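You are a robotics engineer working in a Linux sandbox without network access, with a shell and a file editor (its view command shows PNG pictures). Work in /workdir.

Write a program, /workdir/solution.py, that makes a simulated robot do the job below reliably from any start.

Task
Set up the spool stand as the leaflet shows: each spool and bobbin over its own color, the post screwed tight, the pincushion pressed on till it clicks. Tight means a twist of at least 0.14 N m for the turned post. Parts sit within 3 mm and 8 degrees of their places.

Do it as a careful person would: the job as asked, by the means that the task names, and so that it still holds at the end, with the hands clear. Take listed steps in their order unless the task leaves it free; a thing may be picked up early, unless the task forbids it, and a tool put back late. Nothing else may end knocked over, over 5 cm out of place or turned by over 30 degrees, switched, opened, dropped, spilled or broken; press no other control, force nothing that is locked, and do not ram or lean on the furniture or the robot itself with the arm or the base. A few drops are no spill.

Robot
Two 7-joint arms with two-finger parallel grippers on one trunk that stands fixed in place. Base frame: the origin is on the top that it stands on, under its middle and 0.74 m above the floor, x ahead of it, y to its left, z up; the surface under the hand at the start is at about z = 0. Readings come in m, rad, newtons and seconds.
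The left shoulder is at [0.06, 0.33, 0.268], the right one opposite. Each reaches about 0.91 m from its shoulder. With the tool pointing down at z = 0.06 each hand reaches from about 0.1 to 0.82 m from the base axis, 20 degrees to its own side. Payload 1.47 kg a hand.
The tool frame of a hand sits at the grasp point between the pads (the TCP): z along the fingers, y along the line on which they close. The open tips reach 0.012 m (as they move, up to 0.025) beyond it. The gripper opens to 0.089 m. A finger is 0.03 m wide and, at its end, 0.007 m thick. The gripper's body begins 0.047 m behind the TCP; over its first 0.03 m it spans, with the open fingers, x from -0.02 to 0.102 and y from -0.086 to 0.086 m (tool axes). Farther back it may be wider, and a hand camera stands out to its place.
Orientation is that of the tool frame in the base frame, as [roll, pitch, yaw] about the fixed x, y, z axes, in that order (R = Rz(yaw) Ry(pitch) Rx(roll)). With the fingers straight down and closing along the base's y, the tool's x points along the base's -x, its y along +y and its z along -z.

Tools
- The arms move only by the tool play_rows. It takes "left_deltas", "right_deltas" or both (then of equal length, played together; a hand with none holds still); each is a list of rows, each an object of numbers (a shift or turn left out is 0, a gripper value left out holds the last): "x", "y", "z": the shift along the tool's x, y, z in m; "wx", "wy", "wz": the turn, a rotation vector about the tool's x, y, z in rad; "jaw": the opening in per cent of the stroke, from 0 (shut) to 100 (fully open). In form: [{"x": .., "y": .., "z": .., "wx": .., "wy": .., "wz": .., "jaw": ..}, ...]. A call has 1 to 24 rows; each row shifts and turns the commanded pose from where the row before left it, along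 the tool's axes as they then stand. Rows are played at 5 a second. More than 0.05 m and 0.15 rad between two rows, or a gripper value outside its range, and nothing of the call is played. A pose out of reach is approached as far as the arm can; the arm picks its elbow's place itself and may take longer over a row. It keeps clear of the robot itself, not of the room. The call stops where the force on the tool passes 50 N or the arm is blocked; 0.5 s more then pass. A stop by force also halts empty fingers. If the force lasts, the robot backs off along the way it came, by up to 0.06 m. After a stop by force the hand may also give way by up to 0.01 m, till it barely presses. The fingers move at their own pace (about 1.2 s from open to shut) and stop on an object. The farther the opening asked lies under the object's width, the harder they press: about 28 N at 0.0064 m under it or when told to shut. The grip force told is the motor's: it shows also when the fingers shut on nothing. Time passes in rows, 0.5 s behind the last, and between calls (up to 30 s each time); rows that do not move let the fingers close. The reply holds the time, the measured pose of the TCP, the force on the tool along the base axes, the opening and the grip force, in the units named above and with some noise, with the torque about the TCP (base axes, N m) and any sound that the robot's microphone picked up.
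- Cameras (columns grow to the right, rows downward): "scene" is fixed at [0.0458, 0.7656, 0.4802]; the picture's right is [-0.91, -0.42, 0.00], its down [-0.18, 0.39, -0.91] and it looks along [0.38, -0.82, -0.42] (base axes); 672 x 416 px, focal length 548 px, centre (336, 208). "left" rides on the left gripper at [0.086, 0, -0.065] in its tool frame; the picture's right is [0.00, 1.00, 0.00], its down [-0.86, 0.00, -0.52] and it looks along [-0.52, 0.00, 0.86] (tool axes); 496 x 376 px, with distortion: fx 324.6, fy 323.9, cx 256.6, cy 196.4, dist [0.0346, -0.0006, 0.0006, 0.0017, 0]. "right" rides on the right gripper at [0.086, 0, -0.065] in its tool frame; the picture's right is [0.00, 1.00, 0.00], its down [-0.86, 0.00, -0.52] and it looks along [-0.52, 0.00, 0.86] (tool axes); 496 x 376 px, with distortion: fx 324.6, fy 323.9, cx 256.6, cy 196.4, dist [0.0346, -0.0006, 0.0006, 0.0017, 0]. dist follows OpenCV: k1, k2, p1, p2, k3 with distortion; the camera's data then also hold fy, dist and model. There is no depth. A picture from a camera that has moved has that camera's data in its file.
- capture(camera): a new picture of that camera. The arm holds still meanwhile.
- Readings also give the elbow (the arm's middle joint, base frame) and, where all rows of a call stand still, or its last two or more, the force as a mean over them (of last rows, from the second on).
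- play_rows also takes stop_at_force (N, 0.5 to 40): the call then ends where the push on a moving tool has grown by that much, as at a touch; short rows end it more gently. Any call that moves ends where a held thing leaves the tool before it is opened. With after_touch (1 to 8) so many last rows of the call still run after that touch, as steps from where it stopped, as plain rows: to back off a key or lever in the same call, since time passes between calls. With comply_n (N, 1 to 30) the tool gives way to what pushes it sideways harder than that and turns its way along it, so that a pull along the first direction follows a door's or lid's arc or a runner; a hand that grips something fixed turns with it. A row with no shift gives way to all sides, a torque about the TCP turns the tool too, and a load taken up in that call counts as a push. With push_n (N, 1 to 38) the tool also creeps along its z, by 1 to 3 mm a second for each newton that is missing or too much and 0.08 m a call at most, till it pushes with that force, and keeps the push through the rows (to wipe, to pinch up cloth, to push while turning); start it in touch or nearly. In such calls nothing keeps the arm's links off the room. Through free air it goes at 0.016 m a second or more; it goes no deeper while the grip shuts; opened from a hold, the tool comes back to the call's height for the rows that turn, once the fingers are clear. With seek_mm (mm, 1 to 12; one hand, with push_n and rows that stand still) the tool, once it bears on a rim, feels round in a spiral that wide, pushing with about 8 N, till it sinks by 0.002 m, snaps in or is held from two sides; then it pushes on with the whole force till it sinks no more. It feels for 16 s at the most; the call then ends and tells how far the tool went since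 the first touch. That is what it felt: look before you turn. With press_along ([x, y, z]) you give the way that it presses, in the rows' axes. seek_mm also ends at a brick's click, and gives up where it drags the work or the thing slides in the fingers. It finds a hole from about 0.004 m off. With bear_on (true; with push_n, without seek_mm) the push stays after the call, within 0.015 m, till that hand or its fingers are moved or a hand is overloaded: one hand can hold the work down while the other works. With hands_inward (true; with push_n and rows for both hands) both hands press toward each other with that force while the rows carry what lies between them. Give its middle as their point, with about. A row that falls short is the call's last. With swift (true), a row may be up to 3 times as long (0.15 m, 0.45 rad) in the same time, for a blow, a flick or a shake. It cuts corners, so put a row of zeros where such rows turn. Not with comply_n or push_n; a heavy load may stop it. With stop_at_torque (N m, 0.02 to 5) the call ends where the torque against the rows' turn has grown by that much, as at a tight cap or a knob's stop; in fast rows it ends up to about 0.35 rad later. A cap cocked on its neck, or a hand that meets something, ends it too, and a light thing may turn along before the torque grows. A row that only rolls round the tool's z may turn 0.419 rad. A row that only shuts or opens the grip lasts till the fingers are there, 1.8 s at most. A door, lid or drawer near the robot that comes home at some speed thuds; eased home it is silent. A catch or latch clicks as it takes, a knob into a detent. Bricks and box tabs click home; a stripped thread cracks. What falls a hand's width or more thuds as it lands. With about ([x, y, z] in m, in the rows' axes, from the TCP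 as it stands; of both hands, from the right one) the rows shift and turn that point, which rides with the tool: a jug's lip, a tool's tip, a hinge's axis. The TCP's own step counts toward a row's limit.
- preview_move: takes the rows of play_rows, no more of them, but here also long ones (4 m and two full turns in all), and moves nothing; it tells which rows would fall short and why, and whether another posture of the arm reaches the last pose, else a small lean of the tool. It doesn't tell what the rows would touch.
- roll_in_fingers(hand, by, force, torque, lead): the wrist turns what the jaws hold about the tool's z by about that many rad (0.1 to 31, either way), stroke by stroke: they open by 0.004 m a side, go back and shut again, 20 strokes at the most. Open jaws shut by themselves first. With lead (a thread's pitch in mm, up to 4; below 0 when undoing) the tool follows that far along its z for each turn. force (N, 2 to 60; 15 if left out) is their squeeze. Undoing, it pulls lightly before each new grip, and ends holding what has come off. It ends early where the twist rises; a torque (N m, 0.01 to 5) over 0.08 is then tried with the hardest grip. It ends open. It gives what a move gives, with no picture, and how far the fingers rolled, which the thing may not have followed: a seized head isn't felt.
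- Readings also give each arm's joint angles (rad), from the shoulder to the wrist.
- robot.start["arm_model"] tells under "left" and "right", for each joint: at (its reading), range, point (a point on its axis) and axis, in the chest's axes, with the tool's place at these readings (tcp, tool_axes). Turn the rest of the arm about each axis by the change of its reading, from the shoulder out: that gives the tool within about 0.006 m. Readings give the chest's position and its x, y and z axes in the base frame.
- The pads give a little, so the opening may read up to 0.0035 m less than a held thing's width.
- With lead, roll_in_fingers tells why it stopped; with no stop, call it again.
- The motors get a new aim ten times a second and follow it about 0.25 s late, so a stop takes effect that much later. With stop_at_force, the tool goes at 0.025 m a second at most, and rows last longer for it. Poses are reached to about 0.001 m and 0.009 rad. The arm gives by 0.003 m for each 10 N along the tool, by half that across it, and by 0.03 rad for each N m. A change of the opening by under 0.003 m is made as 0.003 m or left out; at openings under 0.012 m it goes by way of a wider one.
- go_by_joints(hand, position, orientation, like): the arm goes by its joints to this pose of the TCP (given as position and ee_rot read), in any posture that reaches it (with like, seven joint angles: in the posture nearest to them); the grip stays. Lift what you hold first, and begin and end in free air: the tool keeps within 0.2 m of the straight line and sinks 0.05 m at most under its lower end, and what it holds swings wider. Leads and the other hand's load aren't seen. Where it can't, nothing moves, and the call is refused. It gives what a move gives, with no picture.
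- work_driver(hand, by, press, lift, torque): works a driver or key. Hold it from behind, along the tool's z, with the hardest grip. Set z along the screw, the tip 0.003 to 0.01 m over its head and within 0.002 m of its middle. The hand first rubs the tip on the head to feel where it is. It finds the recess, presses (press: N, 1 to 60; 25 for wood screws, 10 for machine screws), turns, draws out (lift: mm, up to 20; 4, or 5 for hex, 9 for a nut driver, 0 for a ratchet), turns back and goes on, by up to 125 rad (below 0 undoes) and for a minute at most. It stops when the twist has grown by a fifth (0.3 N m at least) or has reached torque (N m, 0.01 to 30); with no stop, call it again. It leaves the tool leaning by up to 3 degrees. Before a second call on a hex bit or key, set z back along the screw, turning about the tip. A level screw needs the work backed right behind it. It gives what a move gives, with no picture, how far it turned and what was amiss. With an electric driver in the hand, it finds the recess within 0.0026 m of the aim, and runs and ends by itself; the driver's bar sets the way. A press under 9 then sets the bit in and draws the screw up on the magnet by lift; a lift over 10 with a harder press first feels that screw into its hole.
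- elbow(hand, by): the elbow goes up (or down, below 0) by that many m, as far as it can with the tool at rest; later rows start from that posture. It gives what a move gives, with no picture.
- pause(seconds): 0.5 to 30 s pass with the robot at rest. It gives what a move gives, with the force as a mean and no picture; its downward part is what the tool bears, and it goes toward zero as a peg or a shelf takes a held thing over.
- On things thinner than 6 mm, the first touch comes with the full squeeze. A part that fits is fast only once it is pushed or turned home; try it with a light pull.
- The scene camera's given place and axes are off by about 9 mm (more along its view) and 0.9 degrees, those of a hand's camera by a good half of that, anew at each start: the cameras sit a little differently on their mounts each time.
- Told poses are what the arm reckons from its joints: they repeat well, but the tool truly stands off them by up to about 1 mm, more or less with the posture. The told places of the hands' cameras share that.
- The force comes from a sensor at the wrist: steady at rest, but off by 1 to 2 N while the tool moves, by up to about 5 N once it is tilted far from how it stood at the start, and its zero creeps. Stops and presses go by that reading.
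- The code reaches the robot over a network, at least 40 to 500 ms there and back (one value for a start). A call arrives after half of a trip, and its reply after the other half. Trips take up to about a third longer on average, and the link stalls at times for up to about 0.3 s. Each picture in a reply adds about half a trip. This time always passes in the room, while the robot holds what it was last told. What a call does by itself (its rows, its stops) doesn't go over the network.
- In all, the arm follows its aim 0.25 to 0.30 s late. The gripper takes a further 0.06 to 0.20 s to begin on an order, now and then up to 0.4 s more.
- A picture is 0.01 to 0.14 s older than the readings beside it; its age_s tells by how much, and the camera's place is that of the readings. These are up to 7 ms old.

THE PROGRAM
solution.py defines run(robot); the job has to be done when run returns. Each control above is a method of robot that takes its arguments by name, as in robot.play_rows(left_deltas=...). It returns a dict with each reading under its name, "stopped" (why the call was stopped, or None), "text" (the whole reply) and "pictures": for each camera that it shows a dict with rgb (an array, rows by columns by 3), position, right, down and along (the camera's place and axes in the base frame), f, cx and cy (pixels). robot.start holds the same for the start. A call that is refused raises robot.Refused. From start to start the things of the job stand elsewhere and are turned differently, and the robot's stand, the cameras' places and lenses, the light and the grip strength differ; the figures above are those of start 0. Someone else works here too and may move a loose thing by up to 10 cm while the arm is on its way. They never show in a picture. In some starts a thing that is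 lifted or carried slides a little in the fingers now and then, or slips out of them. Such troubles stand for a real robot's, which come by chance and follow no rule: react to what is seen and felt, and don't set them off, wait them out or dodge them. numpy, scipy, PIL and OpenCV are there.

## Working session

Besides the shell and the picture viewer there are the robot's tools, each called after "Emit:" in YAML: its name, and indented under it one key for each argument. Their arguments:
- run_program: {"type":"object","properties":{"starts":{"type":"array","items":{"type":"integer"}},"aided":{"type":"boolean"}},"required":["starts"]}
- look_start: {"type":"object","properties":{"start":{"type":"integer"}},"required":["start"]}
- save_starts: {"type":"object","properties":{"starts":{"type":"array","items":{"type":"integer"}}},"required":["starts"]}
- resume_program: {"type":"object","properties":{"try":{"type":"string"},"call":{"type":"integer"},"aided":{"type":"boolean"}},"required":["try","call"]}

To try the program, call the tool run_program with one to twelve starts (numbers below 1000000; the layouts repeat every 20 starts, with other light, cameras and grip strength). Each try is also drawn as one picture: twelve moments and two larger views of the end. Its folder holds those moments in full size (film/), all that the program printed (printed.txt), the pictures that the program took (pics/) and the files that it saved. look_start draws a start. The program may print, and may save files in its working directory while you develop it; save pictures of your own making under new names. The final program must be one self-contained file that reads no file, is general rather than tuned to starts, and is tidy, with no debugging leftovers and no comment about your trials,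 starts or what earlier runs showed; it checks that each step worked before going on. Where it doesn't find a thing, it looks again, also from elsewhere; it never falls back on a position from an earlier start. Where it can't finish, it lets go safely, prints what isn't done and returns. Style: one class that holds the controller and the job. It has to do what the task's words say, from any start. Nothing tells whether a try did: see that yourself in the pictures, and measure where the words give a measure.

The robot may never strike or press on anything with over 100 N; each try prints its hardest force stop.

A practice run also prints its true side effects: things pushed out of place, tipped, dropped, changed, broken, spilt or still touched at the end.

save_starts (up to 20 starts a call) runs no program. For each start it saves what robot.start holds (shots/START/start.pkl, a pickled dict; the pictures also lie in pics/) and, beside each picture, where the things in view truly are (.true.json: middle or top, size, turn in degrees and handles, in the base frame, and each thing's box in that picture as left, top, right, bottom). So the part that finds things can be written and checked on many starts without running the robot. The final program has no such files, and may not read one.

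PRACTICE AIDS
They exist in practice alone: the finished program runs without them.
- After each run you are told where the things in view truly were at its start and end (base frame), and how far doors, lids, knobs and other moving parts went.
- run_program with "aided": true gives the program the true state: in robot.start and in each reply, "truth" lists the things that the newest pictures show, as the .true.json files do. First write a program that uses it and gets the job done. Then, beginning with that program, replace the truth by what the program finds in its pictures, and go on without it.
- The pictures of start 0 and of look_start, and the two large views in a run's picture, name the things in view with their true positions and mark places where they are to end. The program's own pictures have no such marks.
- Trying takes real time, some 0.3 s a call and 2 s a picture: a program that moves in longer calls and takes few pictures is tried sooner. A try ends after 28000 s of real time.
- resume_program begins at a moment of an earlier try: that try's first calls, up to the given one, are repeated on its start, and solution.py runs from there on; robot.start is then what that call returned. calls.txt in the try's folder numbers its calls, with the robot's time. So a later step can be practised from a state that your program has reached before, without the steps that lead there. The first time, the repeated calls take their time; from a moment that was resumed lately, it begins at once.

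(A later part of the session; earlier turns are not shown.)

Emit:
run_program:
  starts: [40,41,42,43,44,45,46,47,48,49,50,51]
  aided: true

```text
start 40: the program ran to its end; ended at 846 s after 306 calls; force stops 0; side effects: none; picture: runs/012_start40/film.png
truly, at the start (base frame, m): spool stand base middle [0.361, -0.016, 0.041], turned -109.0 degrees; red quilting spool middle [0.215, 0.131, 0.015], turned 87.0 degrees; red bobbin middle [0.416, 0.281, 0.011], turned -82.0 degrees; yellow quilting spool middle [0.335, 0.244, 0.029], turned 100.0 degrees; yellow bobbin middle [0.256, 0.289, 0.014], turned 84.0 degrees; blue quilting spool middle [0.44, 0.216, 0.015], turned 95.0 degrees; blue bobbin middle [0.244, 0.199, 0.011], turned 105.0 degrees; turned post middle [0.374, -0.225, 0.02], turned 114.0 degrees; tomato pincushion middle [0.288, -0.229, 0.032], turned -105.0 degrees; spool stand leaflet middle [0.602, 0.014, 0.133], turned -96.0 degrees; pincushion board middle [0.32, -0.218, 0.004], turned -84.0 degrees; quilting thread board middle [0.33, 0.21, 0.004], turned -90.0 degrees
truly, at the end (base frame, m): spool stand base middle [0.361, -0.016, 0.041], turned -109.0 degrees; red quilting spool middle [0.353, 0.029, 0.04], turned -45.0 degrees; red bobbin middle [0.353, 0.028, 0.067], turned -140.0 degrees; yellow quilting spool middle [0.326, -0.047, 0.04], turned 2.0 degrees; yellow bobbin middle [0.327, -0.046, 0.067], turned 52.0 degrees; blue quilting spool middle [0.404, -0.031, 0.04], turned 15.0 degrees; blue bobbin middle [0.404, -0.031, 0.067], turned 75.0 degrees; turned post middle [0.361, -0.016, 0.068], turned -84.0 degrees; tomato pincushion middle [0.361, -0.016, 0.131], turned -74.0 degrees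; quilting thread board middle [0.33, 0.21, 0.004], turned -90.0 degrees
The post is in place.
The red spool is in place.
The yellow spool is in place.
The blue spool is in place.
The red bobbin is in place.
The yellow bobbin is in place.
The blue bobbin is in place.
The pincushion is in place.
The blue spool is in place.
The spool stand is set up.

start 41: the program ran to its end; ended at 748 s after 315 calls; force stops 0; side effects: none; picture: runs/012_start41/film.png
truly, at the start (base frame, m): spool stand base middle [0.29, -0.11, 0.041], turned -90.0 degrees; red quilting spool middle [0.17, 0.03, 0.015], turned -88.0 degrees; red bobbin middle [0.213, 0.13, 0.014], turned -38.0 degrees; yellow quilting spool middle [0.302, 0.135, 0.029], turned 131.0 degrees; yellow bobbin middle [0.228, 0.068, 0.014], turned -112.0 degrees; blue quilting spool middle [0.256, 0.011, 0.029], turned 119.0 degrees; blue bobbin middle [0.356, 0.234, 0.01], turned -23.0 degrees; turned post middle [0.343, -0.248, 0.021], turned 7.0 degrees; tomato pincushion middle [0.252, -0.238, 0.032], turned -174.0 degrees; spool stand leaflet middle [0.532, -0.237, 0.133], turned -93.0 degrees; pincushion board middle [0.289, -0.301, 0.004], turned -89.0 degrees; quilting thread board middle [0.28, 0.11, 0.004], turned -90.0 degrees
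truly, at the end (base frame, m): spool stand base middle [0.219, -0.109, 0.041], turned -95.0 degrees; red quilting spool middle [0.199, -0.068, 0.04], turned -90.0 degrees; red bobbin middle [0.2, -0.068, 0.067], turned -64.0 degrees; yellow quilting spool middle [0.193, -0.148, 0.04], turned 60.0 degrees; yellow bobbin middle [0.192, -0.146, 0.067], turned -165.0 degrees; blue quilting spool middle [0.266, -0.113, 0.04], turned 129.0 degrees; blue bobbin middle [0.265, -0.113, 0.067], turned -172.0 degrees; turned post middle [0.219, -0.109, 0.068], turned -24.0 degrees; tomato pincushion middle [0.219, -0.109, 0.131], turned -174.0 degrees; pincushion board middle [0.289, -0.301, 0.004], turned -89.0 degrees; spool stand leaflet middle [0.532, -0.237, 0.133], turned -93.0 degrees
The post is in place.
The red spool is in place.
The yellow spool is in place.
The blue spool is in place.
The red bobbin is in place.
The yellow bobbin is in place.
The blue bobbin is in place.
The pincushion is in place.
The spool stand is set up.

start 42: the program ran to its end; ended at 755 s after 277 calls; force stops 0; side effects: none; picture: runs/012_start42/film.png
truly, at the start (base frame, m): spool stand base middle [0.323, -0.076, 0.041], turned -83.0 degrees; red quilting spool middle [0.318, 0.132, 0.029], turned -51.0 degrees; red bobbin middle [0.319, 0.277, 0.01], turned -38.0 degrees; yellow quilting spool middle [0.439, 0.284, 0.015], turned 115.0 degrees; yellow bobbin middle [0.254, 0.25, 0.014], turned -178.0 degrees; blue quilting spool middle [0.329, 0.229, 0.029], turned -180.0 degrees; blue bobbin middle [0.272, 0.044, 0.011], turned -170.0 degrees; turned post middle [0.319, -0.345, 0.018], turned 22.0 degrees; tomato pincushion middle [0.356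, -0.266, 0.032], turned -97.0 degrees; quilting thread board middle [0.33, 0.16, 0.004], turned -90.0 degrees; spool stand leaflet middle [0.59, 0.013, 0.133], turned -80.0 degrees; pincushion board middle [0.33, -0.25, 0.004], turned -90.0 degrees
truly, at the end (base frame, m): spool stand base middle [0.323, -0.076, 0.041], turned -83.0 degrees; red quilting spool middle [0.295, -0.038, 0.04], turned -96.0 degrees; red bobbin middle [0.296, -0.039, 0.067], turned 157.0 degrees; yellow quilting spool middle [0.304, -0.118, 0.04], turned 45.0 degrees; yellow bobbin middle [0.304, -0.118, 0.067], turned 155.0 degrees; blue quilting spool middle [0.37, -0.07, 0.04], turned -136.0 degrees; blue bobbin middle [0.368, -0.071, 0.067], turned 89.0 degrees; turned post middle [0.323, -0.076, 0.068], turned -26.0 degrees; tomato pincushion middle [0.323, -0.076, 0.131], turned -66.0 degrees; pincushion board middle [0.33, -0.25, 0.004], turned -90.0 degrees
The post is in place.
The red spool is in place.
The yellow spool is in place.
The blue spool is in place.
The red bobbin is in place.
The yellow bobbin is in place.
The blue bobbin is in place.
The pincushion is in place.
The spool stand is set up.

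start 43: the program ran to its end; ended at 990 s after 454 calls; force stops 0; side effects: none; picture: runs/012_start43/film.png
truly, at the start (base frame, m): spool stand base middle [0.301, -0.062, 0.041], turned 112.0 degrees; red quilting spool middle [0.408, 0.233, 0.029], turned -26.0 degrees; red bobbin middle [0.342, 0.278, 0.01], turned -170.0 degrees; yellow quilting spool middle [0.303, 0.218, 0.029], turned 119.0 degrees; yellow bobbin middle [0.243, 0.198, 0.01], turned -72.0 degrees; blue quilting spool middle [0.406, 0.139, 0.029], turned 33.0 degrees; blue bobbin middle [0.297, 0.07, 0.014], turned 143.0 degrees; turned post middle [0.419, -0.24, 0.021], turned 171.0 degrees; tomato pincushion middle [0.359, -0.273, 0.032], turned 103.0 degrees; spool stand leaflet middle [0.601, -0.082, 0.133], turned -84.0 degrees; quilting thread board middle [0.33, 0.16, 0.004], turned -90.0 degrees; pincushion board middle [0.354, -0.263, 0.004], turned -82.0 degrees
truly, at the end (base frame, m): spool stand base middle [0.301, -0.062, 0.041], turned 112.0 degrees; red quilting spool middle [0.336, -0.091, 0.04], turned -80.0 degrees; red bobbin middle [0.337, -0.09, 0.067], turned 37.0 degrees; yellow quilting spool middle [0.307, -0.017, 0.04], turned 100.0 degrees; yellow bobbin middle [0.308, -0.016, 0.067], turned -57.0 degrees; blue quilting spool middle [0.257, -0.08, 0.04], turned 14.0 degrees; blue bobbin middle [0.257, -0.08, 0.067], turned 126.0 degrees; turned post middle [0.428, -0.146, 0.05], turned -15.0 degrees; tomato pincushion middle [0.33, -0.281, 0.032], turned 103.0 degrees; pincushion board middle [0.354, -0.263, 0.004], turned -82.0 degrees
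The post: it wasn't found
The post: it wasn't found
The post: no place to look from can be reached
The post: no place to look from can be reached
The post: no place to look from can be reached
The post: no place to look from can be reached
The post: no place to look from can be reached
The post: no place to look from can be reached
The red spool is in place.
The yellow spool is in place.
The blue spool is in place.
The red bobbin is in place.
The yellow bobbin is in place.
The blue bobbin is in place.
The post: no place to look from can be reached
The post: no place to look from can be reached
The post: no place to look from can be reached
The post: no place to look from can be reached
The post: no place to look from can be reached
The post: no place to look from can be reached
The post: no place to look from can be reached
The post: no place to look from can be reached
The post: no place to look from can be reached
Not done: post, pincushion.

start 44: the program ran to its end; ended at 876 s after 350 calls; force stops 0; side effects: none; picture: runs/012_start44/film.png
truly, at the start (base frame, m): spool stand base middle [0.353, -0.001, 0.041], turned -91.0 degrees; red quilting spool middle [0.341, 0.11, 0.029], turned -169.0 degrees; red bobbin middle [0.38, 0.179, 0.014], turned 81.0 degrees; yellow quilting spool middle [0.317, 0.218, 0.029], turned 96.0 degrees; yellow bobbin middle [0.393, 0.279, 0.014], turned 75.0 degrees; blue quilting spool middle [0.294, 0.355, 0.015], turned 176.0 degrees; blue bobbin middle [0.396, 0.134, 0.014], turned -159.0 degrees; turned post middle [0.342, -0.125, 0.019], turned -41.0 degrees; tomato pincushion middle [0.327, -0.361, 0.024], turned 18.0 degrees; quilting thread board middle [0.33, 0.21, 0.004], turned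 -90.0 degrees; pincushion board middle [0.33, -0.2, 0.004], turned -90.0 degrees; spool stand leaflet middle [0.555, 0.049, 0.133], turned -85.0 degrees
truly, at the end (base frame, m): spool stand base middle [0.271, -0.011, 0.041], turned -49.0 degrees; red quilting spool middle [0.228, 0.005, 0.04], turned 153.0 degrees; red bobbin middle [0.228, 0.004, 0.067], turned 97.0 degrees; yellow quilting spool middle [0.28, -0.057, 0.04], turned 62.0 degrees; yellow bobbin middle [0.28, -0.056, 0.067], turned -9.0 degrees; blue quilting spool middle [0.306, 0.019, 0.04], turned 30.0 degrees; blue bobbin middle [0.305, 0.019, 0.067], turned -91.0 degrees; turned post middle [0.271, -0.011, 0.068], turned 88.0 degrees; tomato pincushion middle [0.271, -0.011, 0.131], turned -3.0 degrees; quilting thread board middle [0.33, 0.21, 0.004], turned -90.0 degrees
The post is in place.
The red spool is in place.
The yellow spool is in place.
The blue spool is in place.
The red bobbin is in place.
The yellow bobbin is in place.
The blue bobbin is in place.
The pincushion: it isn't seen where it was
The pincushion is in place.
The spool stand is set up.

start 45: the program ran to its end; ended at 1055 s after 394 calls; force stops 0; side effects: none; picture: runs/012_start45/film.png
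truly, at the start (base frame, m): spool stand base middle [0.223, -0.119, 0.041], turned -89.0 degrees; red quilting spool middle [0.358, -0.013, 0.015], turned -167.0 degrees; red bobbin middle [0.145, 0.0, 0.006], turned 161.0 degrees; yellow quilting spool middle [0.12, 0.164, 0.015], turned 81.0 degrees; yellow bobbin middle [0.245, 0.065, 0.014], turned 35.0 degrees; blue quilting spool middle [0.283, 0.164, 0.029], turned -164.0 degrees; blue bobbin middle [0.298, 0.06, 0.014], turned 80.0 degrees; turned post middle [0.308, -0.313, 0.019], turned -49.0 degrees; tomato pincushion middle [0.268, -0.465, 0.024], turned -106.0 degrees; spool stand leaflet middle [0.519, -0.025, 0.133], turned -88.0 degrees; pincushion board middle [0.235, -0.301, 0.004], turned -85.0 degrees; quilting thread board middle [0.23, 0.11, 0.004], turned -90.0 degrees
truly, at the end (base frame, m): spool stand base middle [0.223, -0.119, 0.041], turned -89.0 degrees; red quilting spool middle [0.2, -0.079, 0.04], turned 45.0 degrees; red bobbin middle [0.199, -0.08, 0.067], turned -43.0 degrees; yellow quilting spool middle [0.201, -0.158, 0.04], turned -102.0 degrees; yellow bobbin middle [0.201, -0.16, 0.067], turned -28.0 degrees; blue quilting spool middle [0.27, -0.118, 0.04], turned -149.0 degrees; blue bobbin middle [0.269, -0.118, 0.067], turned 119.0 degrees; turned post middle [0.223, -0.119, 0.068], turned 57.0 degrees; tomato pincushion middle [0.223, -0.119, 0.131], turned 150.0 degrees; pincushion board middle [0.235, -0.301, 0.004], turned -85.0 degrees
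The post is in place.
The red spool is in place.
The yellow spool is in place.
The blue spool is in place.
The red bobbin: it has slipped out of the fingers
The red bobbin is in place.
The yellow bobbin is in place.
The blue bobbin is in place.
The pincushion: it isn't seen where it was
The pincushion: it isn't seen where it was
The pincushion is in place.
The spool stand is set up.

start 46: the simulator could not run this start; take another

start 47: the program ran to its end; ended at 809 s after 301 calls; force stops 0; side effects: none; picture: runs/012_start47/film.png
truly, at the start (base frame, m): spool stand base middle [0.262, 0.039, 0.041], turned 165.0 degrees; red quilting spool middle [0.341, 0.168, 0.029], turned -169.0 degrees; red bobbin middle [0.204, 0.226, 0.014], turned 148.0 degrees; yellow quilting spool middle [0.341, 0.338, 0.029], turned -25.0 degrees; yellow bobbin middle [0.204, 0.157, 0.014], turned 155.0 degrees; blue quilting spool middle [0.39, 0.203, 0.015], turned -96.0 degrees; blue bobbin middle [0.225, 0.376, 0.011], turned 17.0 degrees; turned post middle [0.313, -0.236, 0.019], turned 1.0 degrees; tomato pincushion middle [0.335, -0.106, 0.032], turned 39.0 degrees; spool stand leaflet middle [0.56, 0.1, 0.133], turned -90.0 degrees; quilting thread board middle [0.28, 0.26, 0.004], turned -90.0 degrees; pincushion board middle [0.272, -0.151, 0.004], turned -93.0 degrees
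truly, at the end (base frame, m): spool stand base middle [0.262, 0.039, 0.041], turned 165.0 degrees; red quilting spool middle [0.307, 0.051, 0.04], turned 143.0 degrees; red bobbin middle [0.307, 0.051, 0.067], turned 118.0 degrees; yellow quilting spool middle [0.23, 0.072, 0.04], turned -71.0 degrees; yellow bobbin middle [0.23, 0.072, 0.067], turned -153.0 degrees; blue quilting spool middle [0.251, -0.005, 0.04], turned 122.0 degrees; blue bobbin middle [0.251, -0.005, 0.067], turned -174.0 degrees; turned post middle [0.262, 0.039, 0.068], turned -90.0 degrees; tomato pincushion middle [0.262, 0.039, 0.131], turned 56.0 degrees; quilting thread board middle [0.28, 0.26, 0.004], turned -90.0 degrees
The post is in place.
The red spool is in place.
The yellow spool is in place.
The blue spool is in place.
The red bobbin is in place.
The yellow bobbin is in place.
The blue bobbin is in place.
The pincushion is in place.
The spool stand is set up.

start 48: the program ran to its end; ended at 847 s after 359 calls; force stops 0; side effects: none; picture: runs/012_start48/film.png
truly, at the start (base frame, m): spool stand base middle [0.306, -0.094, 0.041], turned -86.0 degrees; red quilting spool middle [0.358, 0.025, 0.029], turned -23.0 degrees; red bobbin middle [0.258, 0.201, 0.014], turned -81.0 degrees; yellow quilting spool middle [0.258, 0.125, 0.029], turned -171.0 degrees; yellow bobbin middle [0.183, 0.15, 0.01], turned -90.0 degrees; blue quilting spool middle [0.267, 0.042, 0.029], turned -77.0 degrees; blue bobbin middle [0.201, 0.068, 0.014], turned 15.0 degrees; turned post middle [0.268, -0.361, 0.021], turned -120.0 degrees; tomato pincushion middle [0.371, -0.2, 0.023], turned -15.0 degrees; spool stand leaflet middle [0.524, -0.071,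 0.133], turned -91.0 degrees; quilting thread board middle [0.28, 0.11, 0.004], turned -90.0 degrees; pincushion board middle [0.288, -0.315, 0.004], turned -78.0 degrees
truly, at the end (base frame, m): spool stand base middle [0.306, -0.094, 0.041], turned -86.0 degrees; red quilting spool middle [0.279, -0.055, 0.04], turned -35.0 degrees; red bobbin middle [0.279, -0.056, 0.067], turned -47.0 degrees; yellow quilting spool middle [0.286, -0.136, 0.04], turned 76.0 degrees; yellow bobbin middle [0.286, -0.136, 0.067], turned 54.0 degrees; blue quilting spool middle [0.353, -0.09, 0.04], turned -18.0 degrees; blue bobbin middle [0.351, -0.09, 0.067], turned 6.0 degrees; turned post middle [0.306, -0.094, 0.068], turned -78.0 degrees; tomato pincushion middle [0.306, -0.094, 0.131], turned -122.0 degrees; pincushion board middle [0.288, -0.315, 0.004], turned -78.0 degrees
The post is in place.
The red spool is in place.
The yellow spool: the fingers didn't shut on it
The yellow spool is in place.
The blue spool is in place.
The red bobbin is in place.
The yellow bobbin is in place.
The blue bobbin is in place.
The pincushion is in place.
The spool stand is set up.

start 49: the program ran to its end; ended at 881 s after 400 calls; force stops 0; side effects: none; picture: runs/012_start49/film.png
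truly, at the start (base frame, m): spool stand base middle [0.258, -0.118, 0.041], turned -170.0 degrees; red quilting spool middle [0.267, 0.021, 0.029], turned 113.0 degrees; red bobbin middle [0.363, 0.065, 0.01], turned -106.0 degrees; yellow quilting spool middle [0.32, 0.18, 0.029], turned -99.0 degrees; yellow bobbin middle [0.359, -0.01, 0.006], turned 88.0 degrees; blue quilting spool middle [0.349, 0.124, 0.029], turned -24.0 degrees; blue bobbin middle [0.206, 0.105, 0.014], turned -2.0 degrees; turned post middle [0.29, -0.426, 0.013], turned -102.0 degrees; tomato pincushion middle [0.226, -0.31, 0.032], turned -113.0 degrees; spool stand leaflet middle [0.536, -0.184, 0.133], turned -97.0 degrees; quilting thread board middle [0.274, 0.117, 0.004], turned -99.0 degrees; pincushion board middle [0.28, -0.3, 0.004], turned -90.0 degrees
truly, at the end (base frame, m): spool stand base middle [0.258, -0.118, 0.041], turned -170.0 degrees; red quilting spool middle [0.294, -0.088, 0.04], turned 180.0 degrees; red bobbin middle [0.294, -0.088, 0.067], turned -108.0 degrees; yellow quilting spool middle [0.214, -0.102, 0.04], turned 130.0 degrees; yellow bobbin middle [0.215, -0.102, 0.067], turned 127.0 degrees; blue quilting spool middle [0.266, -0.164, 0.04], turned -43.0 degrees; blue bobbin middle [0.267, -0.164, 0.067], turned 1.0 degrees; turned post middle [0.258, -0.118, 0.068], turned -119.0 degrees; tomato pincushion middle [0.258, -0.118, 0.131], turned -107.0 degrees; pincushion board middle [0.28, -0.3, 0.004], turned -90.0 degrees
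The post: it has slipped out of the fingers
The post is in place.
The red spool is in place.
The yellow spool is in place.
The blue spool is in place.
The red bobbin is in place.
The yellow bobbin is in place.
The blue bobbin is in place.
The pincushion: the fingers didn't shut on it
The pincushion is in place.
The spool stand is set up.

start 50: the program ran to its end; ended at 888 s after 335 calls; force stops 0; side effects: none; picture: runs/012_start50/film.png
truly, at the start (base frame, m): spool stand base middle [0.321, -0.016, 0.041], turned 0.0 degrees; red quilting spool middle [0.275, 0.269, 0.029], turned -114.0 degrees; red bobbin middle [0.243, 0.221, 0.01], turned -103.0 degrees; yellow quilting spool middle [0.377, 0.232, 0.029], turned -164.0 degrees; yellow bobbin middle [0.244, 0.329, 0.01], turned -139.0 degrees; blue quilting spool middle [0.288, 0.125, 0.029], turned -114.0 degrees; blue bobbin middle [0.415, 0.183, 0.011], turned -121.0 degrees; turned post middle [0.39, -0.235, 0.021], turned -21.0 degrees; tomato pincushion middle [0.207, -0.212, 0.023], turned 76.0 degrees; spool stand leaflet middle [0.556, 0.009, 0.133], turned -88.0 degrees; quilting thread board middle [0.33, 0.21, 0.004], turned -90.0 degrees; pincushion board middle [0.328, -0.218, 0.004], turned -99.0 degrees
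truly, at the end (base frame, m): spool stand base middle [0.321, -0.016, 0.041], turned 0.0 degrees; red quilting spool middle [0.282, -0.039, 0.04], turned 144.0 degrees; red bobbin middle [0.282, -0.039, 0.067], turned -49.0 degrees; yellow quilting spool middle [0.362, -0.039, 0.04], turned -156.0 degrees; yellow bobbin middle [0.362, -0.039, 0.067], turned 150.0 degrees; blue quilting spool middle [0.322, 0.03, 0.04], turned -13.0 degrees; blue bobbin middle [0.322, 0.03, 0.067], turned 123.0 degrees; turned post middle [0.321, -0.016, 0.068], turned -154.0 degrees; tomato pincushion middle [0.321, -0.016, 0.131], turned 80.0 degrees; quilting thread board middle [0.33, 0.21, 0.004], turned -90.0 degrees
The post is in place.
The red spool is in place.
The yellow spool is in place.
The blue spool is in place.
The red bobbin is in place.
The yellow bobbin is in place.
The blue bobbin is in place.
The pincushion is in place.
The spool stand is set up.

start 51: the program ran to its end; ended at 802 s after 335 calls; force stops 0; side effects: none; picture: runs/012_start51/film.png
truly, at the start (base frame, m): spool stand base middle [0.248, -0.165, 0.041], turned 101.0 degrees; red quilting spool middle [0.293, -0.001, 0.029], turned 88.0 degrees; red bobbin middle [0.275, 0.098, 0.014], turned -178.0 degrees; yellow quilting spool middle [0.281, 0.16, 0.029], turned 38.0 degrees; yellow bobbin middle [0.34, 0.003, 0.014], turned 25.0 degrees; blue quilting spool middle [0.345, 0.125, 0.029], turned 87.0 degrees; blue bobbin middle [0.256, -0.066, 0.01], turned -177.0 degrees; turned post middle [0.273, -0.427, 0.02], turned 38.0 degrees; tomato pincushion middle [0.285, -0.352, 0.032], turned -66.0 degrees; spool stand leaflet middle [0.537, -0.107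, 0.133], turned -89.0 degrees; pincushion board middle [0.267, -0.361, 0.004], turned -83.0 degrees; quilting thread board middle [0.28, 0.06, 0.004], turned -90.0 degrees
truly, at the end (base frame, m): spool stand base middle [0.196, -0.136, 0.041], turned 85.0 degrees; red quilting spool middle [0.216, -0.177, 0.04], turned 35.0 degrees; red bobbin middle [0.216, -0.178, 0.067], turned 147.0 degrees; yellow quilting spool middle [0.223, -0.098, 0.04], turned 121.0 degrees; yellow bobbin middle [0.223, -0.099, 0.067], turned -34.0 degrees; blue quilting spool middle [0.15, -0.133, 0.04], turned -35.0 degrees; blue bobbin middle [0.151, -0.132, 0.067], turned -49.0 degrees; turned post middle [0.196, -0.136, 0.068], turned -76.0 degrees; tomato pincushion middle [0.196, -0.136, 0.131], turned 2.0 degrees; pincushion board middle [0.267, -0.361, 0.004], turned -83.0 degrees
The post is in place.
The red spool is in place.
The yellow spool is in place.
The blue spool is in place.
The red bobbin is in place.
The yellow bobbin is in place.
The blue bobbin is in place.
The pincushion is in place.
The spool stand is set up.
```

```bash
cd /workdir
grep -n "\*\*\|!!" runs/012_start*/log.txt | cut -c1-200 | head -100; grep cpu runs/012_start*/log.txt
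```

```text
runs/012_start40/log.txt:117:  ** turned post moved [0.368, -0.17, 0.107] (#53) -> [0.367, -0.167, 0.058] tilt 0
runs/012_start40/log.txt:170:   ** turned post moved [0.361, -0.017, 0.103] (#78) -> [0.361, -0.016, 0.068] tilt 0
runs/012_start40/log.txt:228:   ** red quilting spool moved [0.351, 0.029, 0.123] (#111) -> [0.353, 0.029, 0.04] tilt 180
runs/012_start40/log.txt:286:   ** yellow quilting spool moved [0.328, -0.044, 0.121] (#135) -> [0.326, -0.047, 0.04] tilt 0
runs/012_start40/log.txt:348:   ** blue quilting spool moved [0.405, -0.033, 0.123] (#165) -> [0.404, -0.031, 0.04] tilt 180
runs/012_start40/log.txt:409:   ** red bobbin moved [0.353, 0.028, 0.108] (#193) -> [0.353, 0.028, 0.067] tilt 0
runs/012_start40/log.txt:467:   ** yellow bobbin moved [0.327, -0.047, 0.108] (#223) -> [0.327, -0.046, 0.067] tilt 0
runs/012_start40/log.txt:526:   ** blue bobbin moved [0.404, -0.032, 0.109] (#250) -> [0.404, -0.031, 0.067] tilt 0
runs/012_start40/log.txt:589:   ** tomato pincushion moved [0.361, -0.016, 0.162] (#274) -> [0.361, -0.016, 0.131] tilt 0
runs/012_start41/log.txt:19:  ** spool stand base moved [0.29, -0.11, 0.041] (#14) -> [0.231, -0.109, 0.041] tilt 0
runs/012_start41/log.txt:22:  ** spool stand base moved [0.231, -0.109, 0.041] (#16) -> [0.219, -0.109, 0.041] tilt 0
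runs/012_start41/log.txt:119:  ** turned post moved [0.344, -0.193, 0.099] (#55) -> [0.344, -0.193, 0.05] tilt 0
runs/012_start41/log.txt:173:   ** turned post moved [0.219, -0.109, 0.101] (#79) -> [0.219, -0.109, 0.068] tilt 0
runs/012_start41/log.txt:240:   ** red quilting spool moved [0.197, -0.067, 0.124] (#119) -> [0.199, -0.068, 0.04] tilt 180
runs/012_start41/log.txt:298:   ** yellow quilting spool moved [0.193, -0.146, 0.121] (#146) -> [0.193, -0.147, 0.04] tilt 0
runs/012_start41/log.txt:356:   ** blue quilting spool moved [0.264, -0.112, 0.123] (#172) -> [0.266, -0.113, 0.04] tilt 0
runs/012_start41/log.txt:411:   ** red bobbin moved [0.199, -0.066, 0.107] (#197) -> [0.2, -0.068, 0.067] tilt 0
runs/012_start41/log.txt:467:   ** yellow bobbin moved [0.192, -0.147, 0.109] (#219) -> [0.192, -0.146, 0.067] tilt 0
runs/012_start41/log.txt:523:  ** blue bobbin moved [0.356, 0.24, 0.061] (#246) -> [0.358, 0.241, 0.006] tilt 0
runs/012_start41/log.txt:567:   ** blue bobbin moved [0.264, -0.113, 0.108] (#271) -> [0.265, -0.113, 0.067] tilt 0
runs/012_start41/log.txt:628:   ** tomato pincushion moved [0.219, -0.109, 0.162] (#297) -> [0.219, -0.109, 0.131] tilt 0
runs/012_start42/log.txt:117:  ** turned post moved [0.354, -0.372, 0.1] (#55) -> [0.354, -0.371, 0.05] tilt 0
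runs/012_start42/log.txt:171:   ** turned post moved [0.323, -0.075, 0.101] (#79) -> [0.323, -0.076, 0.068] tilt 0
runs/012_start42/log.txt:226:   ** red quilting spool moved [0.297, -0.041, 0.12] (#109) -> [0.295, -0.038, 0.04] tilt 0
runs/012_start42/log.txt:286:   ** yellow quilting spool moved [0.305, -0.117, 0.124] (#137) -> [0.304, -0.118, 0.04] tilt 0
runs/012_start42/log.txt:343:   ** blue quilting spool moved [0.366, -0.069, 0.12] (#161) -> [0.37, -0.07, 0.04] tilt 0
runs/012_start42/log.txt:400:   ** red bobbin moved [0.295, -0.038, 0.107] (#186) -> [0.296, -0.039, 0.067] tilt 0
runs/012_start42/log.txt:456:   ** yellow bobbin moved [0.304, -0.119, 0.108] (#210) -> [0.304, -0.118, 0.067] tilt 0
runs/012_start42/log.txt:516:   ** blue bobbin moved [0.367, -0.07, 0.106] (#236) -> [0.368, -0.071, 0.067] tilt 0
runs/012_start42/log.txt:574:   ** tomato pincushion moved [0.324, -0.076, 0.162] (#260) -> [0.323, -0.076, 0.131] tilt 0
runs/012_start43/log.txt:87:  ** tomato pincushion moved [0.359, -0.273, 0.032] (#40) -> [0.33, -0.281, 0.032] tilt 0
runs/012_start43/log.txt:123:  ** turned post moved [0.428, -0.145, 0.099] (#56) -> [0.428, -0.146, 0.05] tilt 0
runs/012_start43/log.txt:596:  !! measure RuntimeError('no place to look from can be reached')
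runs/012_start43/log.txt:599:  !! measure RuntimeError('no place to look from can be reached')
runs/012_start43/log.txt:602:  !! measure RuntimeError('no place to look from can be reached')
runs/012_start43/log.txt:605:  !! measure RuntimeError('no place to look from can be reached')
runs/012_start43/log.txt:608:  !! measure RuntimeError('no place to look from can be reached')
runs/012_start43/log.txt:611:  !! measure RuntimeError('no place to look from can be reached')
runs/012_start43/log.txt:662:   ** red quilting spool moved [0.337, -0.092, 0.123] (#297) -> [0.336, -0.091, 0.04] tilt 0
runs/012_start43/log.txt:725:   ** yellow quilting spool moved [0.305, -0.017, 0.121] (#327) -> [0.307, -0.017, 0.04] tilt 0
runs/012_start43/log.txt:780:   ** blue quilting spool moved [0.258, -0.08, 0.124] (#352) -> [0.257, -0.08, 0.04] tilt 0
runs/012_start43/log.txt:843:   ** red bobbin moved [0.336, -0.092, 0.109] (#380) -> [0.337, -0.09, 0.067] tilt 0
runs/012_start43/log.txt:906:   ** yellow bobbin moved [0.306, -0.018, 0.106] (#407) -> [0.308, -0.016, 0.067] tilt 0
runs/012_start43/log.txt:962:   ** blue bobbin moved [0.258, -0.081, 0.109] (#431) -> [0.257, -0.08, 0.067] tilt 0
runs/012_start43/log.txt:1011:  !! measure RuntimeError('no place to look from can be reached')
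runs/012_start43/log.txt:1014:  !! measure RuntimeError('no place to look from can be reached')
runs/012_start43/log.txt:1017:  !! measure RuntimeError('no place to look from can be reached')
runs/012_start43/log.txt:1020:  !! measure RuntimeError('no place to look from can be reached')
runs/012_start43/log.txt:1023:  !! measure RuntimeError('no place to look from can be reached')
runs/012_start43/log.txt:1026:  !! measure RuntimeError('no place to look from can be reached')
runs/012_start43/log.txt:1029:  !! measure RuntimeError('no place to look from can be reached')
runs/012_start43/log.txt:1032:  !! measure RuntimeError('no place to look from can be reached')
runs/012_start43/log.txt:1035:  !! measure RuntimeError('no place to look from can be reached')
runs/012_start44/log.txt:19:  ** spool stand base moved [0.353, -0.001, 0.041] (#14) -> [0.274, -0.01, 0.041] tilt 0
runs/012_start44/log.txt:22:  ** spool stand base moved [0.274, -0.01, 0.041] (#16) -> [0.271, -0.011, 0.041] tilt 0
runs/012_start44/log.txt:126:  ** turned post moved [0.332, -0.144, 0.106] (#60) -> [0.334, -0.143, 0.058] tilt 0
runs/012_start44/log.txt:179:   ** turned post moved [0.272, -0.011, 0.102] (#85) -> [0.271, -0.012, 0.068] tilt 0
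runs/012_start44/log.txt:236:   ** red quilting spool moved [0.228, 0.003, 0.121] (#116) -> [0.227, 0.004, 0.04] tilt 0
runs/012_start44/log.txt:294:   ** yellow quilting spool moved [0.278, -0.057, 0.121] (#142) -> [0.28, -0.057, 0.04] tilt 0
runs/012_start44/log.txt:355:   ** blue quilting spool moved [0.306, 0.019, 0.122] (#170) -> [0.306, 0.019, 0.04] tilt 180
runs/012_start44/log.txt:409:   ** red bobbin moved [0.228, 0.005, 0.108] (#195) -> [0.228, 0.004, 0.067] tilt 0
runs/012_start44/log.txt:466:   ** yellow bobbin moved [0.28, -0.056, 0.108] (#220) -> [0.28, -0.056, 0.067] tilt 0
runs/012_start44/log.txt:527:   ** blue bobbin moved [0.306, 0.02, 0.109] (#245) -> [0.305, 0.019, 0.067] tilt 0
runs/012_start44/log.txt:557:  !! grip RuntimeError("it isn't seen where it was")
runs/012_start44/log.txt:606:  ** tomato pincushion moved [0.367, -0.336, 0.075] (#284) -> [0.37, -0.328, 0.023] tilt 76
runs/012_start44/log.txt:649:  ** tomato pincushion moved [0.366, -0.313, 0.072] (#309) -> [0.368, -0.313, 0.024] tilt 0
runs/012_start44/log.txt:696:   ** tomato pincushion moved [0.272, -0.011, 0.162] (#333) -> [0.271, -0.011, 0.131] tilt 0
runs/012_start45/log.txt:120:  ** turned post moved [0.356, -0.362, 0.099] (#57) -> [0.356, -0.362, 0.05] tilt 0
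runs/012_start45/log.txt:178:   ** turned post moved [0.223, -0.119, 0.101] (#82) -> [0.223, -0.119, 0.068] tilt 0
runs/012_start45/log.txt:240:   ** red quilting spool moved [0.2, -0.08, 0.122] (#120) -> [0.2, -0.079, 0.04] tilt 180
runs/012_start45/log.txt:304:   ** yellow quilting spool moved [0.198, -0.155, 0.121] (#148) -> [0.201, -0.158, 0.04] tilt 180
runs/012_start45/log.txt:360:   ** blue quilting spool moved [0.269, -0.119, 0.122] (#176) -> [0.27, -0.118, 0.04] tilt 0
runs/012_start45/log.txt:407:  !! mount RuntimeError('it has slipped out of the fingers')
runs/012_start45/log.txt:412: ** red bobbin moved [0.145, 0.0, 0.006] (#199) -> [0.134, -0.011, 0.006] tilt 0
runs/012_start45/log.txt:467:   ** red bobbin moved [0.199, -0.08, 0.107] (#230) -> [0.199, -0.08, 0.067] tilt 0
runs/012_start45/log.txt:524:   ** yellow bobbin moved [0.2, -0.159, 0.108] (#253) -> [0.201, -0.16, 0.067] tilt 0
runs/012_start45/log.txt:580:   ** blue bobbin moved [0.269, -0.119, 0.109] (#279) -> [0.269, -0.118, 0.067] tilt 0
runs/012_start45/log.txt:611:  !! grip RuntimeError("it isn't seen where it was")
runs/012_start45/log.txt:634:  !! grip RuntimeError("it isn't seen where it was")
runs/012_start45/log.txt:683:  ** tomato pincushion moved [0.344, -0.42, 0.076] (#324) -> [0.352, -0.412, 0.023] tilt 76
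runs/012_start45/log.txt:726:  ** tomato pincushion moved [0.355, -0.397, 0.075] (#350) -> [0.355, -0.397, 0.024] tilt 0
runs/012_start45/log.txt:776:   ** tomato pincushion moved [0.223, -0.119, 0.161] (#374) -> [0.223, -0.119, 0.131] tilt 0
runs/012_start46/log.txt:119:  !! measure RuntimeError("the left arm can't be put out of the way")
runs/012_start46/log.txt:122:  !! measure RuntimeError("the left arm can't be put out of the way")
runs/012_start46/log.txt:125:  !! measure RuntimeError("the left arm can't be put out of the way")
runs/012_start46/log.txt:128:  !! measure RuntimeError("the left arm can't be put out of the way")
runs/012_start46/log.txt:131:  !! measure RuntimeError("the left arm can't be put out of the way")
runs/012_start46/log.txt:134:  !! measure RuntimeError("the left arm can't be put out of the way")
runs/012_start46/log.txt:137:  !! measure RuntimeError("the left arm can't be put out of the way")
runs/012_start46/log.txt:140:  !! measure RuntimeError("the left arm can't be put out of the way")
runs/012_start46/log.txt:144:  !! measure RuntimeError('no place to look from can be reached')
runs/012_start46/log.txt:147:  !! measure RuntimeError('no place to look from can be reached')
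runs/012_start46/log.txt:150:  !! measure RuntimeError('no place to look from can be reached')
runs/012_start46/log.txt:153:  !! measure RuntimeError('no place to look from can be reached')
runs/012_start46/log.txt:156:  !! measure RuntimeError('no place to look from can be reached')
runs/012_start46/log.txt:159:  !! measure RuntimeError('no place to look from can be reached')
runs/012_start46/log.txt:162:  !! measure RuntimeError('no place to look from can be reached')
runs/012_start46/log.txt:165:  !! measure RuntimeError('no place to look from can be reached')
runs/012_start46/log.txt:168:  !! measure RuntimeError('no place to look from can be reached')
runs/012_start46/log.txt:172:  !! measure RuntimeError('no place to look from can be reached')
runs/012_start40/log.txt:cpu 111
runs/012_start41/log.txt:cpu 124
runs/012_start42/log.txt:cpu 97
runs/012_start43/log.txt:cpu 316
runs/012_start44/log.txt:cpu 121
runs/012_start45/log.txt:cpu 139
runs/012_start46/log.txt:cpu 1628
runs/012_start47/log.txt:cpu 108
runs/012_start48/log.txt:cpu 125
runs/012_start49/log.txt:cpu 138
runs/012_start50/log.txt:cpu 140
runs/012_start51/log.txt:cpu 122
```

```bash
cd /workdir && sed -n 60,200p runs/012_start43/log.txt | cut -c1-230
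```

```text
  search_part [241.2 197.5  10. ] [-0.47 -0.02  0.88] merit 0.98 share 0.81 seen [1. 1. 1.] matched [0.89 0.85 0.89]
  yellow bobbin at [241.2 197.5  10. ] tilt 28 az -178 | ERR [-1.8 -0.5 -0. ] true tilt 32 (#35)
 > search blue bobbin
  search_part [296.2  69.6  13.6] [-0.  0.  1.] merit 0.92 share 0.64 seen [1.   1.   1.   0.69] matched [0.93 0.65 0.87 0.9 ]
  blue bobbin at [296.2  69.6  13.6] tilt 0 az 152 | ERR [-0.8 -0.4 -0.4] true tilt 0 (#35)
 quilting thread board [328. 160.   0.] 89 0.74 ([0.33, 0.16, 0.004], -90.0)
 pincushion board [ 354. -264.    0.] 98 0.76 ([0.354, -0.263, 0.004], -82.0)
 spool stand leaflet [504.1 -92.    0. ] 6 0.76 ([0.601, -0.082, 0.133], -84.0)
> install post
 > measure right post
  #36 t94 go_b l   p[329.4 460.4 360. ] w88.8 F[-0.4  0.4  0.2] q[-0.2  -0.61 -0.18  2.2  -0.1   1.54 -1.38]   
  #37 t96 go_b r   p[ 432.5 -227.9  117.7] w88.8 F[ 0.  -0.2  0.2] q[ 0.27 -0.06  0.02  2.44 -0.05  0.83 -0.46]   
  #38 capture right
  #39 t100 go_b r   p[ 431.8 -255.5  118.5] w88.8 F[0.3 0.1 0.4] q[ 0.16 -0.1   0.01  2.49  0.09  0.8   0.89]   
  #40 capture right
  > check_base
   fit_base [300.2 -63.4   0.7] seen 0.36 matched 0.93
   fit_base [300.6 -64.1   1.1] seen 0.36 matched 0.93
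   base True [300.6 -64.1   1.1] -37.29 [-0.4 -2.1]
  measure_part [ 417.9 -240.7   21.3] [ 0.15  0.99 -0.02] merit 0.68 share 0.34 seen [1. 1.] matched [0.67 0.73]
  post at [ 417.9 -240.7   21.3] tilt 91 az 81 | ERR [-1.1 -0.7  0.3] true tilt 90 (#40)
 > plan post
  right cost 6.0+0.5 lean 28->68 open 33 hold [28.6  0.  11.7] [ 0.92  0.   -0.38] drop 0 rest [ 428.  -144.    49.5] 0
 > grip right post
  #41 t105 play r 1  p[ 431.8 -255.5  118.5] w32.8 F[ 0.2 -0.1  0.2] q[ 0.16 -0.1   0.01  2.49  0.09  0.8   0.89]   
  #42 t108 go_b r   p[ 420.2 -262.8  107.4] w32.8 F[-0.3 -0.6  0.4] q[ 0.34  0.16 -0.01  2.21 -0.26  1.21 -1.  ]   
  #43 capture right
  ** tomato pincushion moved [0.359, -0.273, 0.032] (#40) -> [0.33, -0.281, 0.032] tilt 0
  > search pincushion
   search_part [ 328.8 -282.    32.1] [ 0. -0.  1.] merit 0.54 share 0.56 seen [1.] matched [0.57]
   pincushion at [ 328.8 -282.    32.1] tilt 0 az -44 | ERR [-1.2 -1.   0.1] true tilt 0 (#43)
  fit_outline [ 418.2 -240.7   21.5] [ 0.15  0.99 -0.02] merit 0.70 share 0.39 seen [1.   1.   0.64] matched [0.63 0.73 0.7 ]
  #44 t109 play r 1  p[ 420.8 -262.6   98.1] w32.8 F[-0.7 -0.4  0.1] q[ 0.34  0.18 -0.01  2.22 -0.27  1.18 -0.99]   
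  #45 t115 play r 24 {'stop_at_force': 4.0} p[ 420.8 -262.    51. ] w32.8 F[-0.1 -0.5 -0.1] q[ 0.33  0.28 -0.01  2.24 -0.28  1.06 -0.95]   
  #46 t116 play r 4 {'stop_at_force': 4.0} p[ 420.8 -261.9   43.9] w32.8 F[-0.4 -0.7  0.3] q[ 0.33  0.3  -0.01  2.24 -0.29  1.05 -0.95]   
  #47 t117 play r 1  p[ 420.9 -261.8   43.2] w27.3 F[-0.1 -0.5  0.1] q[ 0.33  0.3  -0.01  2.24 -0.29  1.04 -0.95]   
  held [27.8 -0.  12.4] [ 0.924  0.    -0.383] post at [ 418.2 -240.7   21.4] tilt 91 az 81 | ERR [-0.8 -0.7  0.4] true tilt 90 (#43)
 #48 t119 play r 4  p[ 421.2 -261.6  109. ] w27.3 F[ 0.2 -0.4  0. ] q[ 0.33  0.16  0.    2.2  -0.26  1.22 -0.99]   
 > set_down right post
  #49 t120 play r 2  p[ 421.1 -261.1  133.8] w27.3 F[-0.3 -0.2 -0.5] q[ 0.33  0.12  0.01  2.18 -0.26  1.28 -1.01]   
  #50 go_by_joints REFUSED it found no way there; nothing moved {'hand': 'right', 'position': [0.42800000000000027, -0.12219244426453274, 0.1275301619487149], 'like': [1.0082233735752435, 0.6853614565450588, -0.1477980371820523, 1
  #51 t125 play r 24  p[ 426.8 -227.   126.8] w27.3 F[-0.4 -0.5  0.1] q[ 0.5   0.28 -0.    2.02 -0.36  1.44  0.08]   
  #52 t130 play r 24  p[ 431.2 -186.9  123.9] w27.3 F[-0.6 -0.6  0.1] q[ 0.73  0.46 -0.08  1.86 -0.46  1.59  1.16]   
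  #53 t136 play r 24  p[ 429.7 -140.   126.4] w27.3 F[-0.6 -0.4  0.6] q[ 1.    0.63 -0.21  1.71 -0.52  1.72  2.21]   
  #54 t138 play r 8  p[ 427.7 -122.3  127.8] w27.3 F[-0.5 -0.6  0.6] q[ 1.1   0.69 -0.26  1.66 -0.54  1.76  2.56]   
  #55 t139 play r 3  p[ 427.9 -122.3   77.1] w27.3 F[-0.7 -0.3  0.8] q[ 1.09  0.79 -0.25  1.65 -0.52  1.68  2.6 ]   
  > check_hold right
   #56 capture right
   fit_held [27.  -0.3 12.7] [ 0.92  0.   -0.38] merit 0.21 share -0.17 seen [0.88] matched [0.33]
   held [27.  -0.3 12.7] [ 0.924  0.    -0.383] post at [ 428.3 -144.4   97.2] tilt 0 az -148 | ERR [ 0.3  0.6 -1.8] true tilt 1 (#56)
  #57 t141 play r 1  p[ 427.7 -122.3   79.3] w27.3 F[-0.9 -0.3  0.4] q[ 1.09  0.79 -0.25  1.66 -0.52  1.68  2.6 ]   
  #58 t146 play r 24 {'stop_at_force': 2.5} p[ 427.9 -122.7   32.7] w26.9 F[-0.8 -0.2  0.5] q[ 1.08  0.89 -0.24  1.63 -0.5   1.62  2.64]   
  #59 t148 play r 4 {'stop_at_force': 2.5} p[ 427.6 -123.2   27.6] w26.9 F[-0.7 -0.6  1.3] q[ 1.08  0.9  -0.24  1.62 -0.5   1.62  2.64] stopped in row 4 (right hand): the force on the tool changed by as much as was asked; the comm
  > release right
   #60 t149 play r 1  p[ 427.7 -123.2   27.6] w51.2 F[-0.9 -0.4  0.5] q[ 1.07  0.9  -0.24  1.61 -0.5   1.62  2.64]   
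   #61 t150 play r 3  p[ 427.3 -123.8   42.5] w51.2 F[-0.8 -0.5  0.6] q[ 1.08  0.87 -0.25  1.63 -0.5   1.64  2.63]   
   #62 t151 play r 3  p[ 427.2 -123.5   92.9] w51.2 F[-0.6 -0.3  0.2] q[ 1.1   0.76 -0.26  1.66 -0.52  1.7   2.59]   
 > measure right post
  #63 t153 play r 4  p[ 427.4 -123.3  172.7] w51.2 F[-0.9 -0.7  0.6] q[ 1.12  0.62 -0.29  1.66 -0.56  1.83  2.51]   
  #64 t154 play r 1  p[ 427.5 -123.2  172.7] w88.8 F[-0.7 -0.5  0.6] q[ 1.12  0.62 -0.29  1.66 -0.56  1.83  2.51]   
  #65 t156 go_b r   p[ 432.7 -164.1  193.9] w88.8 F[ 0.3 -0.3  0. ] q[ 0.37 -0.17  0.01  2.33  0.1   0.97  1.63]   
  #66 t157 play r 3  p[ 432.6 -164.2  143.6] w88.8 F[ 0.1 -0.4  0.2] q[ 0.37 -0.09  0.01  2.41  0.11  0.82  1.61]   
  #67 capture right
  ** turned post moved [0.428, -0.145, 0.099] (#56) -> [0.428, -0.146, 0.05] tilt 0
  #68 t160 go_b r   p[ 446.8 -140.5  143.9] w88.8 F[ 0.2 -0.4  0.2] q[0.41 0.04 0.04 2.24 0.02 0.95 0.18]   
  #69 capture right
  > check_base
   fit_base [300.4 -62.9   0.5] seen 0.86 matched 0.87
   fit_base [300.4 -62.9   0.5] seen 0.86 matched 0.90
   base True [300.4 -62.9   0.5] -37.76 [-0.6 -0.9]
  measure_part [ 427.4 -146.6   49. ] [ 0. -0.  1.] merit 0.44 share -0.21 seen [1. 1.] matched [0.57 0.54]
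  > search post
   search_part None
   post NOT FOUND
  post NOT FOUND
 #70 t167 go_b r   p[ 510.6 -217.   223.4] w88.8 F[ 0.1 -0.3  0.1] q[ 0.3   0.01 -0.05  2.04  0.    1.12 -0.02]   
 #71 capture right
 #72 t170 go_b r   p[ 393.6 -148.2  223.9] w88.8 F[ 0.2 -0.1  0.1] q[ 0.49 -0.29  0.02  2.35 -0.03  1.08 -1.31]   
 #73 capture right
 > search post
  search_part None
  post NOT FOUND
 #74 t176 go_b r   p[452.7 -66.7 223.5] w88.8 F[ 0.2 -0.3 -0.2] q[ 0.55  0.02  0.06  2.03 -0.03  1.1  -1.48]   
 #75 capture right
 #76 t181 go_b r   p[ 547.3 -232.3  223.1] w88.8 F[ 0.1 -0.1  0.1] q[ 0.22  0.1  -0.04  1.93  0.03  1.12  1.22]   
 #77 capture right
 > search post
  search_part [ 239.5 -128.2   38.2] [-0.05 -0.99 -0.11] merit 0.11 share 1.00 seen [0.   0.19] matched [0.   0.03]
  post NOT FOUND
 #78 t186 go_b r   p[ 412.7 -198.3  223.8] w88.8 F[ 0.5 -0.2  0.3] q[ 0.31 -0.29  0.04  2.35  0.03  1.11  0.85]   
 #79 capture right
 #80 t190 go_b r   p[378.3 -67.9 223.5] w88.8 F[ 0.4 -0.5  0.1] q[ 0.66 -0.16  0.04  2.22 -0.    1.1  -0.36]   
 #81 capture right
 > search post
  search_part [ 427.5 -146.7   49. ] [0. 0. 1.] merit 0.63 share 0.27 seen [1. 1.] matched [0.64 0.68]
  post at [ 427.5 -146.7   49. ] tilt 0 az 20 | ERR [-0.5 -0.7 -1. ] true tilt 0 (#81)
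 > measure right post
  #82 t194 go_b r   p[ 441.9 -133.7  144.8] w88.8 F[0.9 0.1 0.2] q[ 0.54  0.03 -0.06  2.24 -0.02  0.95 -0.29]   
  #83 capture right
  #84 t196 go_b r   p[ 441.2 -161.   146.3] w88.8 F[ 0.1 -0.2 -0.3] q[ 0.47 -0.04 -0.08  2.34  0.09  0.88  1.11]   
  #85 capture right
  > check_base
   fit_base [300.2 -63.1   0.6] seen 0.97 matched 0.88
   fit_base [300.2 -63.    0.5] seen 0.97 matched 0.87
   base True [300.2 -63.    0.5] -37.84 [-0.8 -1. ]
  measure_part [ 427.6 -146.7   49.1] [-0. -0.  1.] merit 0.44 share -0.14 seen [1. 1.] matched [0.5  0.59]
  > search post
   search_part None
   post NOT FOUND
  post NOT FOUND
 #86 t204 go_b r   p[ 567.5 -486.7  224.1] w88.8 F[0.3 0.  0.2] q[-0.21  0.23 -0.1   1.76  0.04  1.18  0.46]   
 #87 capture right
 #88 t207 go_b r   p[ 567.8 -353.4  224.2] w88.8 F[ 0.3 -0.1  0.3] q[-0.04  0.15  0.    1.87 -0.02  1.14 -0.82]   
 #89 capture right
 > search post
  search_part [ 426.9 -146.4   49.5] [ 0. -0.  1.] merit 0.67 share 0.73 seen [0.41] matched [0.99]
  post at [ 426.9 -146.4   49.5] tilt 0 az -37 | ERR [-1.1 -0.4 -0.5] true tilt 0 (#89)
 > measure right post
  #90 t209 play r 2  p[ 567.5 -353.1  248.8] w88.8 F[ 0.1 -0.3 -0.1] q[-0.04  0.13  0.    1.82 -0.02  1.21 -0.82]   
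  #91 t211 go_b r   p[ 441.  -133.6  145.7] w88.8 F[0.1 0.  0.1] q[ 0.25  0.03  0.24  2.25 -0.04  0.95 -0.28]   POSTURE OFF
  #92 capture right
  #93 t215 go_b r   p[ 441.1 -160.6  146.4] w88.8 F[ 0.4 -0.3  0.1] q[ 0.19 -0.04  0.19  2.34  0.11  0.88  1.1 ]   POSTURE OFF
  #94 capture right
  > check_base
   fit_base [300.3 -62.8   0.7] seen 0.96 matched 0.88
   fit_base [300.3 -62.8   0.7] seen 0.96 matched 0.86
   base True [300.3 -62.8   0.7] -37.81 [-0.7 -0.8]
  measure_part [ 427.5 -146.4   49.1] [-0. -0.  1.] merit 0.43 share -0.18 seen [1. 1.] matched [0.51 0.57]
  > search post
   search_part None
   post NOT FOUND
  post NOT FOUND
 #95 t222 go_b r   p[ 398.8 -486.6  223.6] w88.8 F[ 0.2 -0.4  0.2] q[-0.32 -0.3  -0.11  2.35 -0.02  1.12  0.37]   
 #96 capture right
 #97 t225 go_b r   p[ 397.7 -352.5  223.2] w88.8 F[-0.2  0.1 -0.5] q[ 0.05 -0.43 -0.09  2.47 -0.06  1.12 -0.79]   
 #98 capture right
 > search post
  search_part [ 426.9 -147.    49.5] [-0. -0.  1.] merit 0.74 share 0.70 seen [0.73] matched [0.88]
  post at [ 426.9 -147.    49.5] tilt 0 az -105 | ERR [-1.1 -1.  -0.5] true tilt 0 (#98)
 > measure right post
  #99 t227 go_b r   p[ 436.3 -129.3  145.3] w88.8 F[-0.2 -0.2  0.2] q[ 0.46  0.01  0.05  2.26 -0.06  0.93 -0.5 ]   
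```

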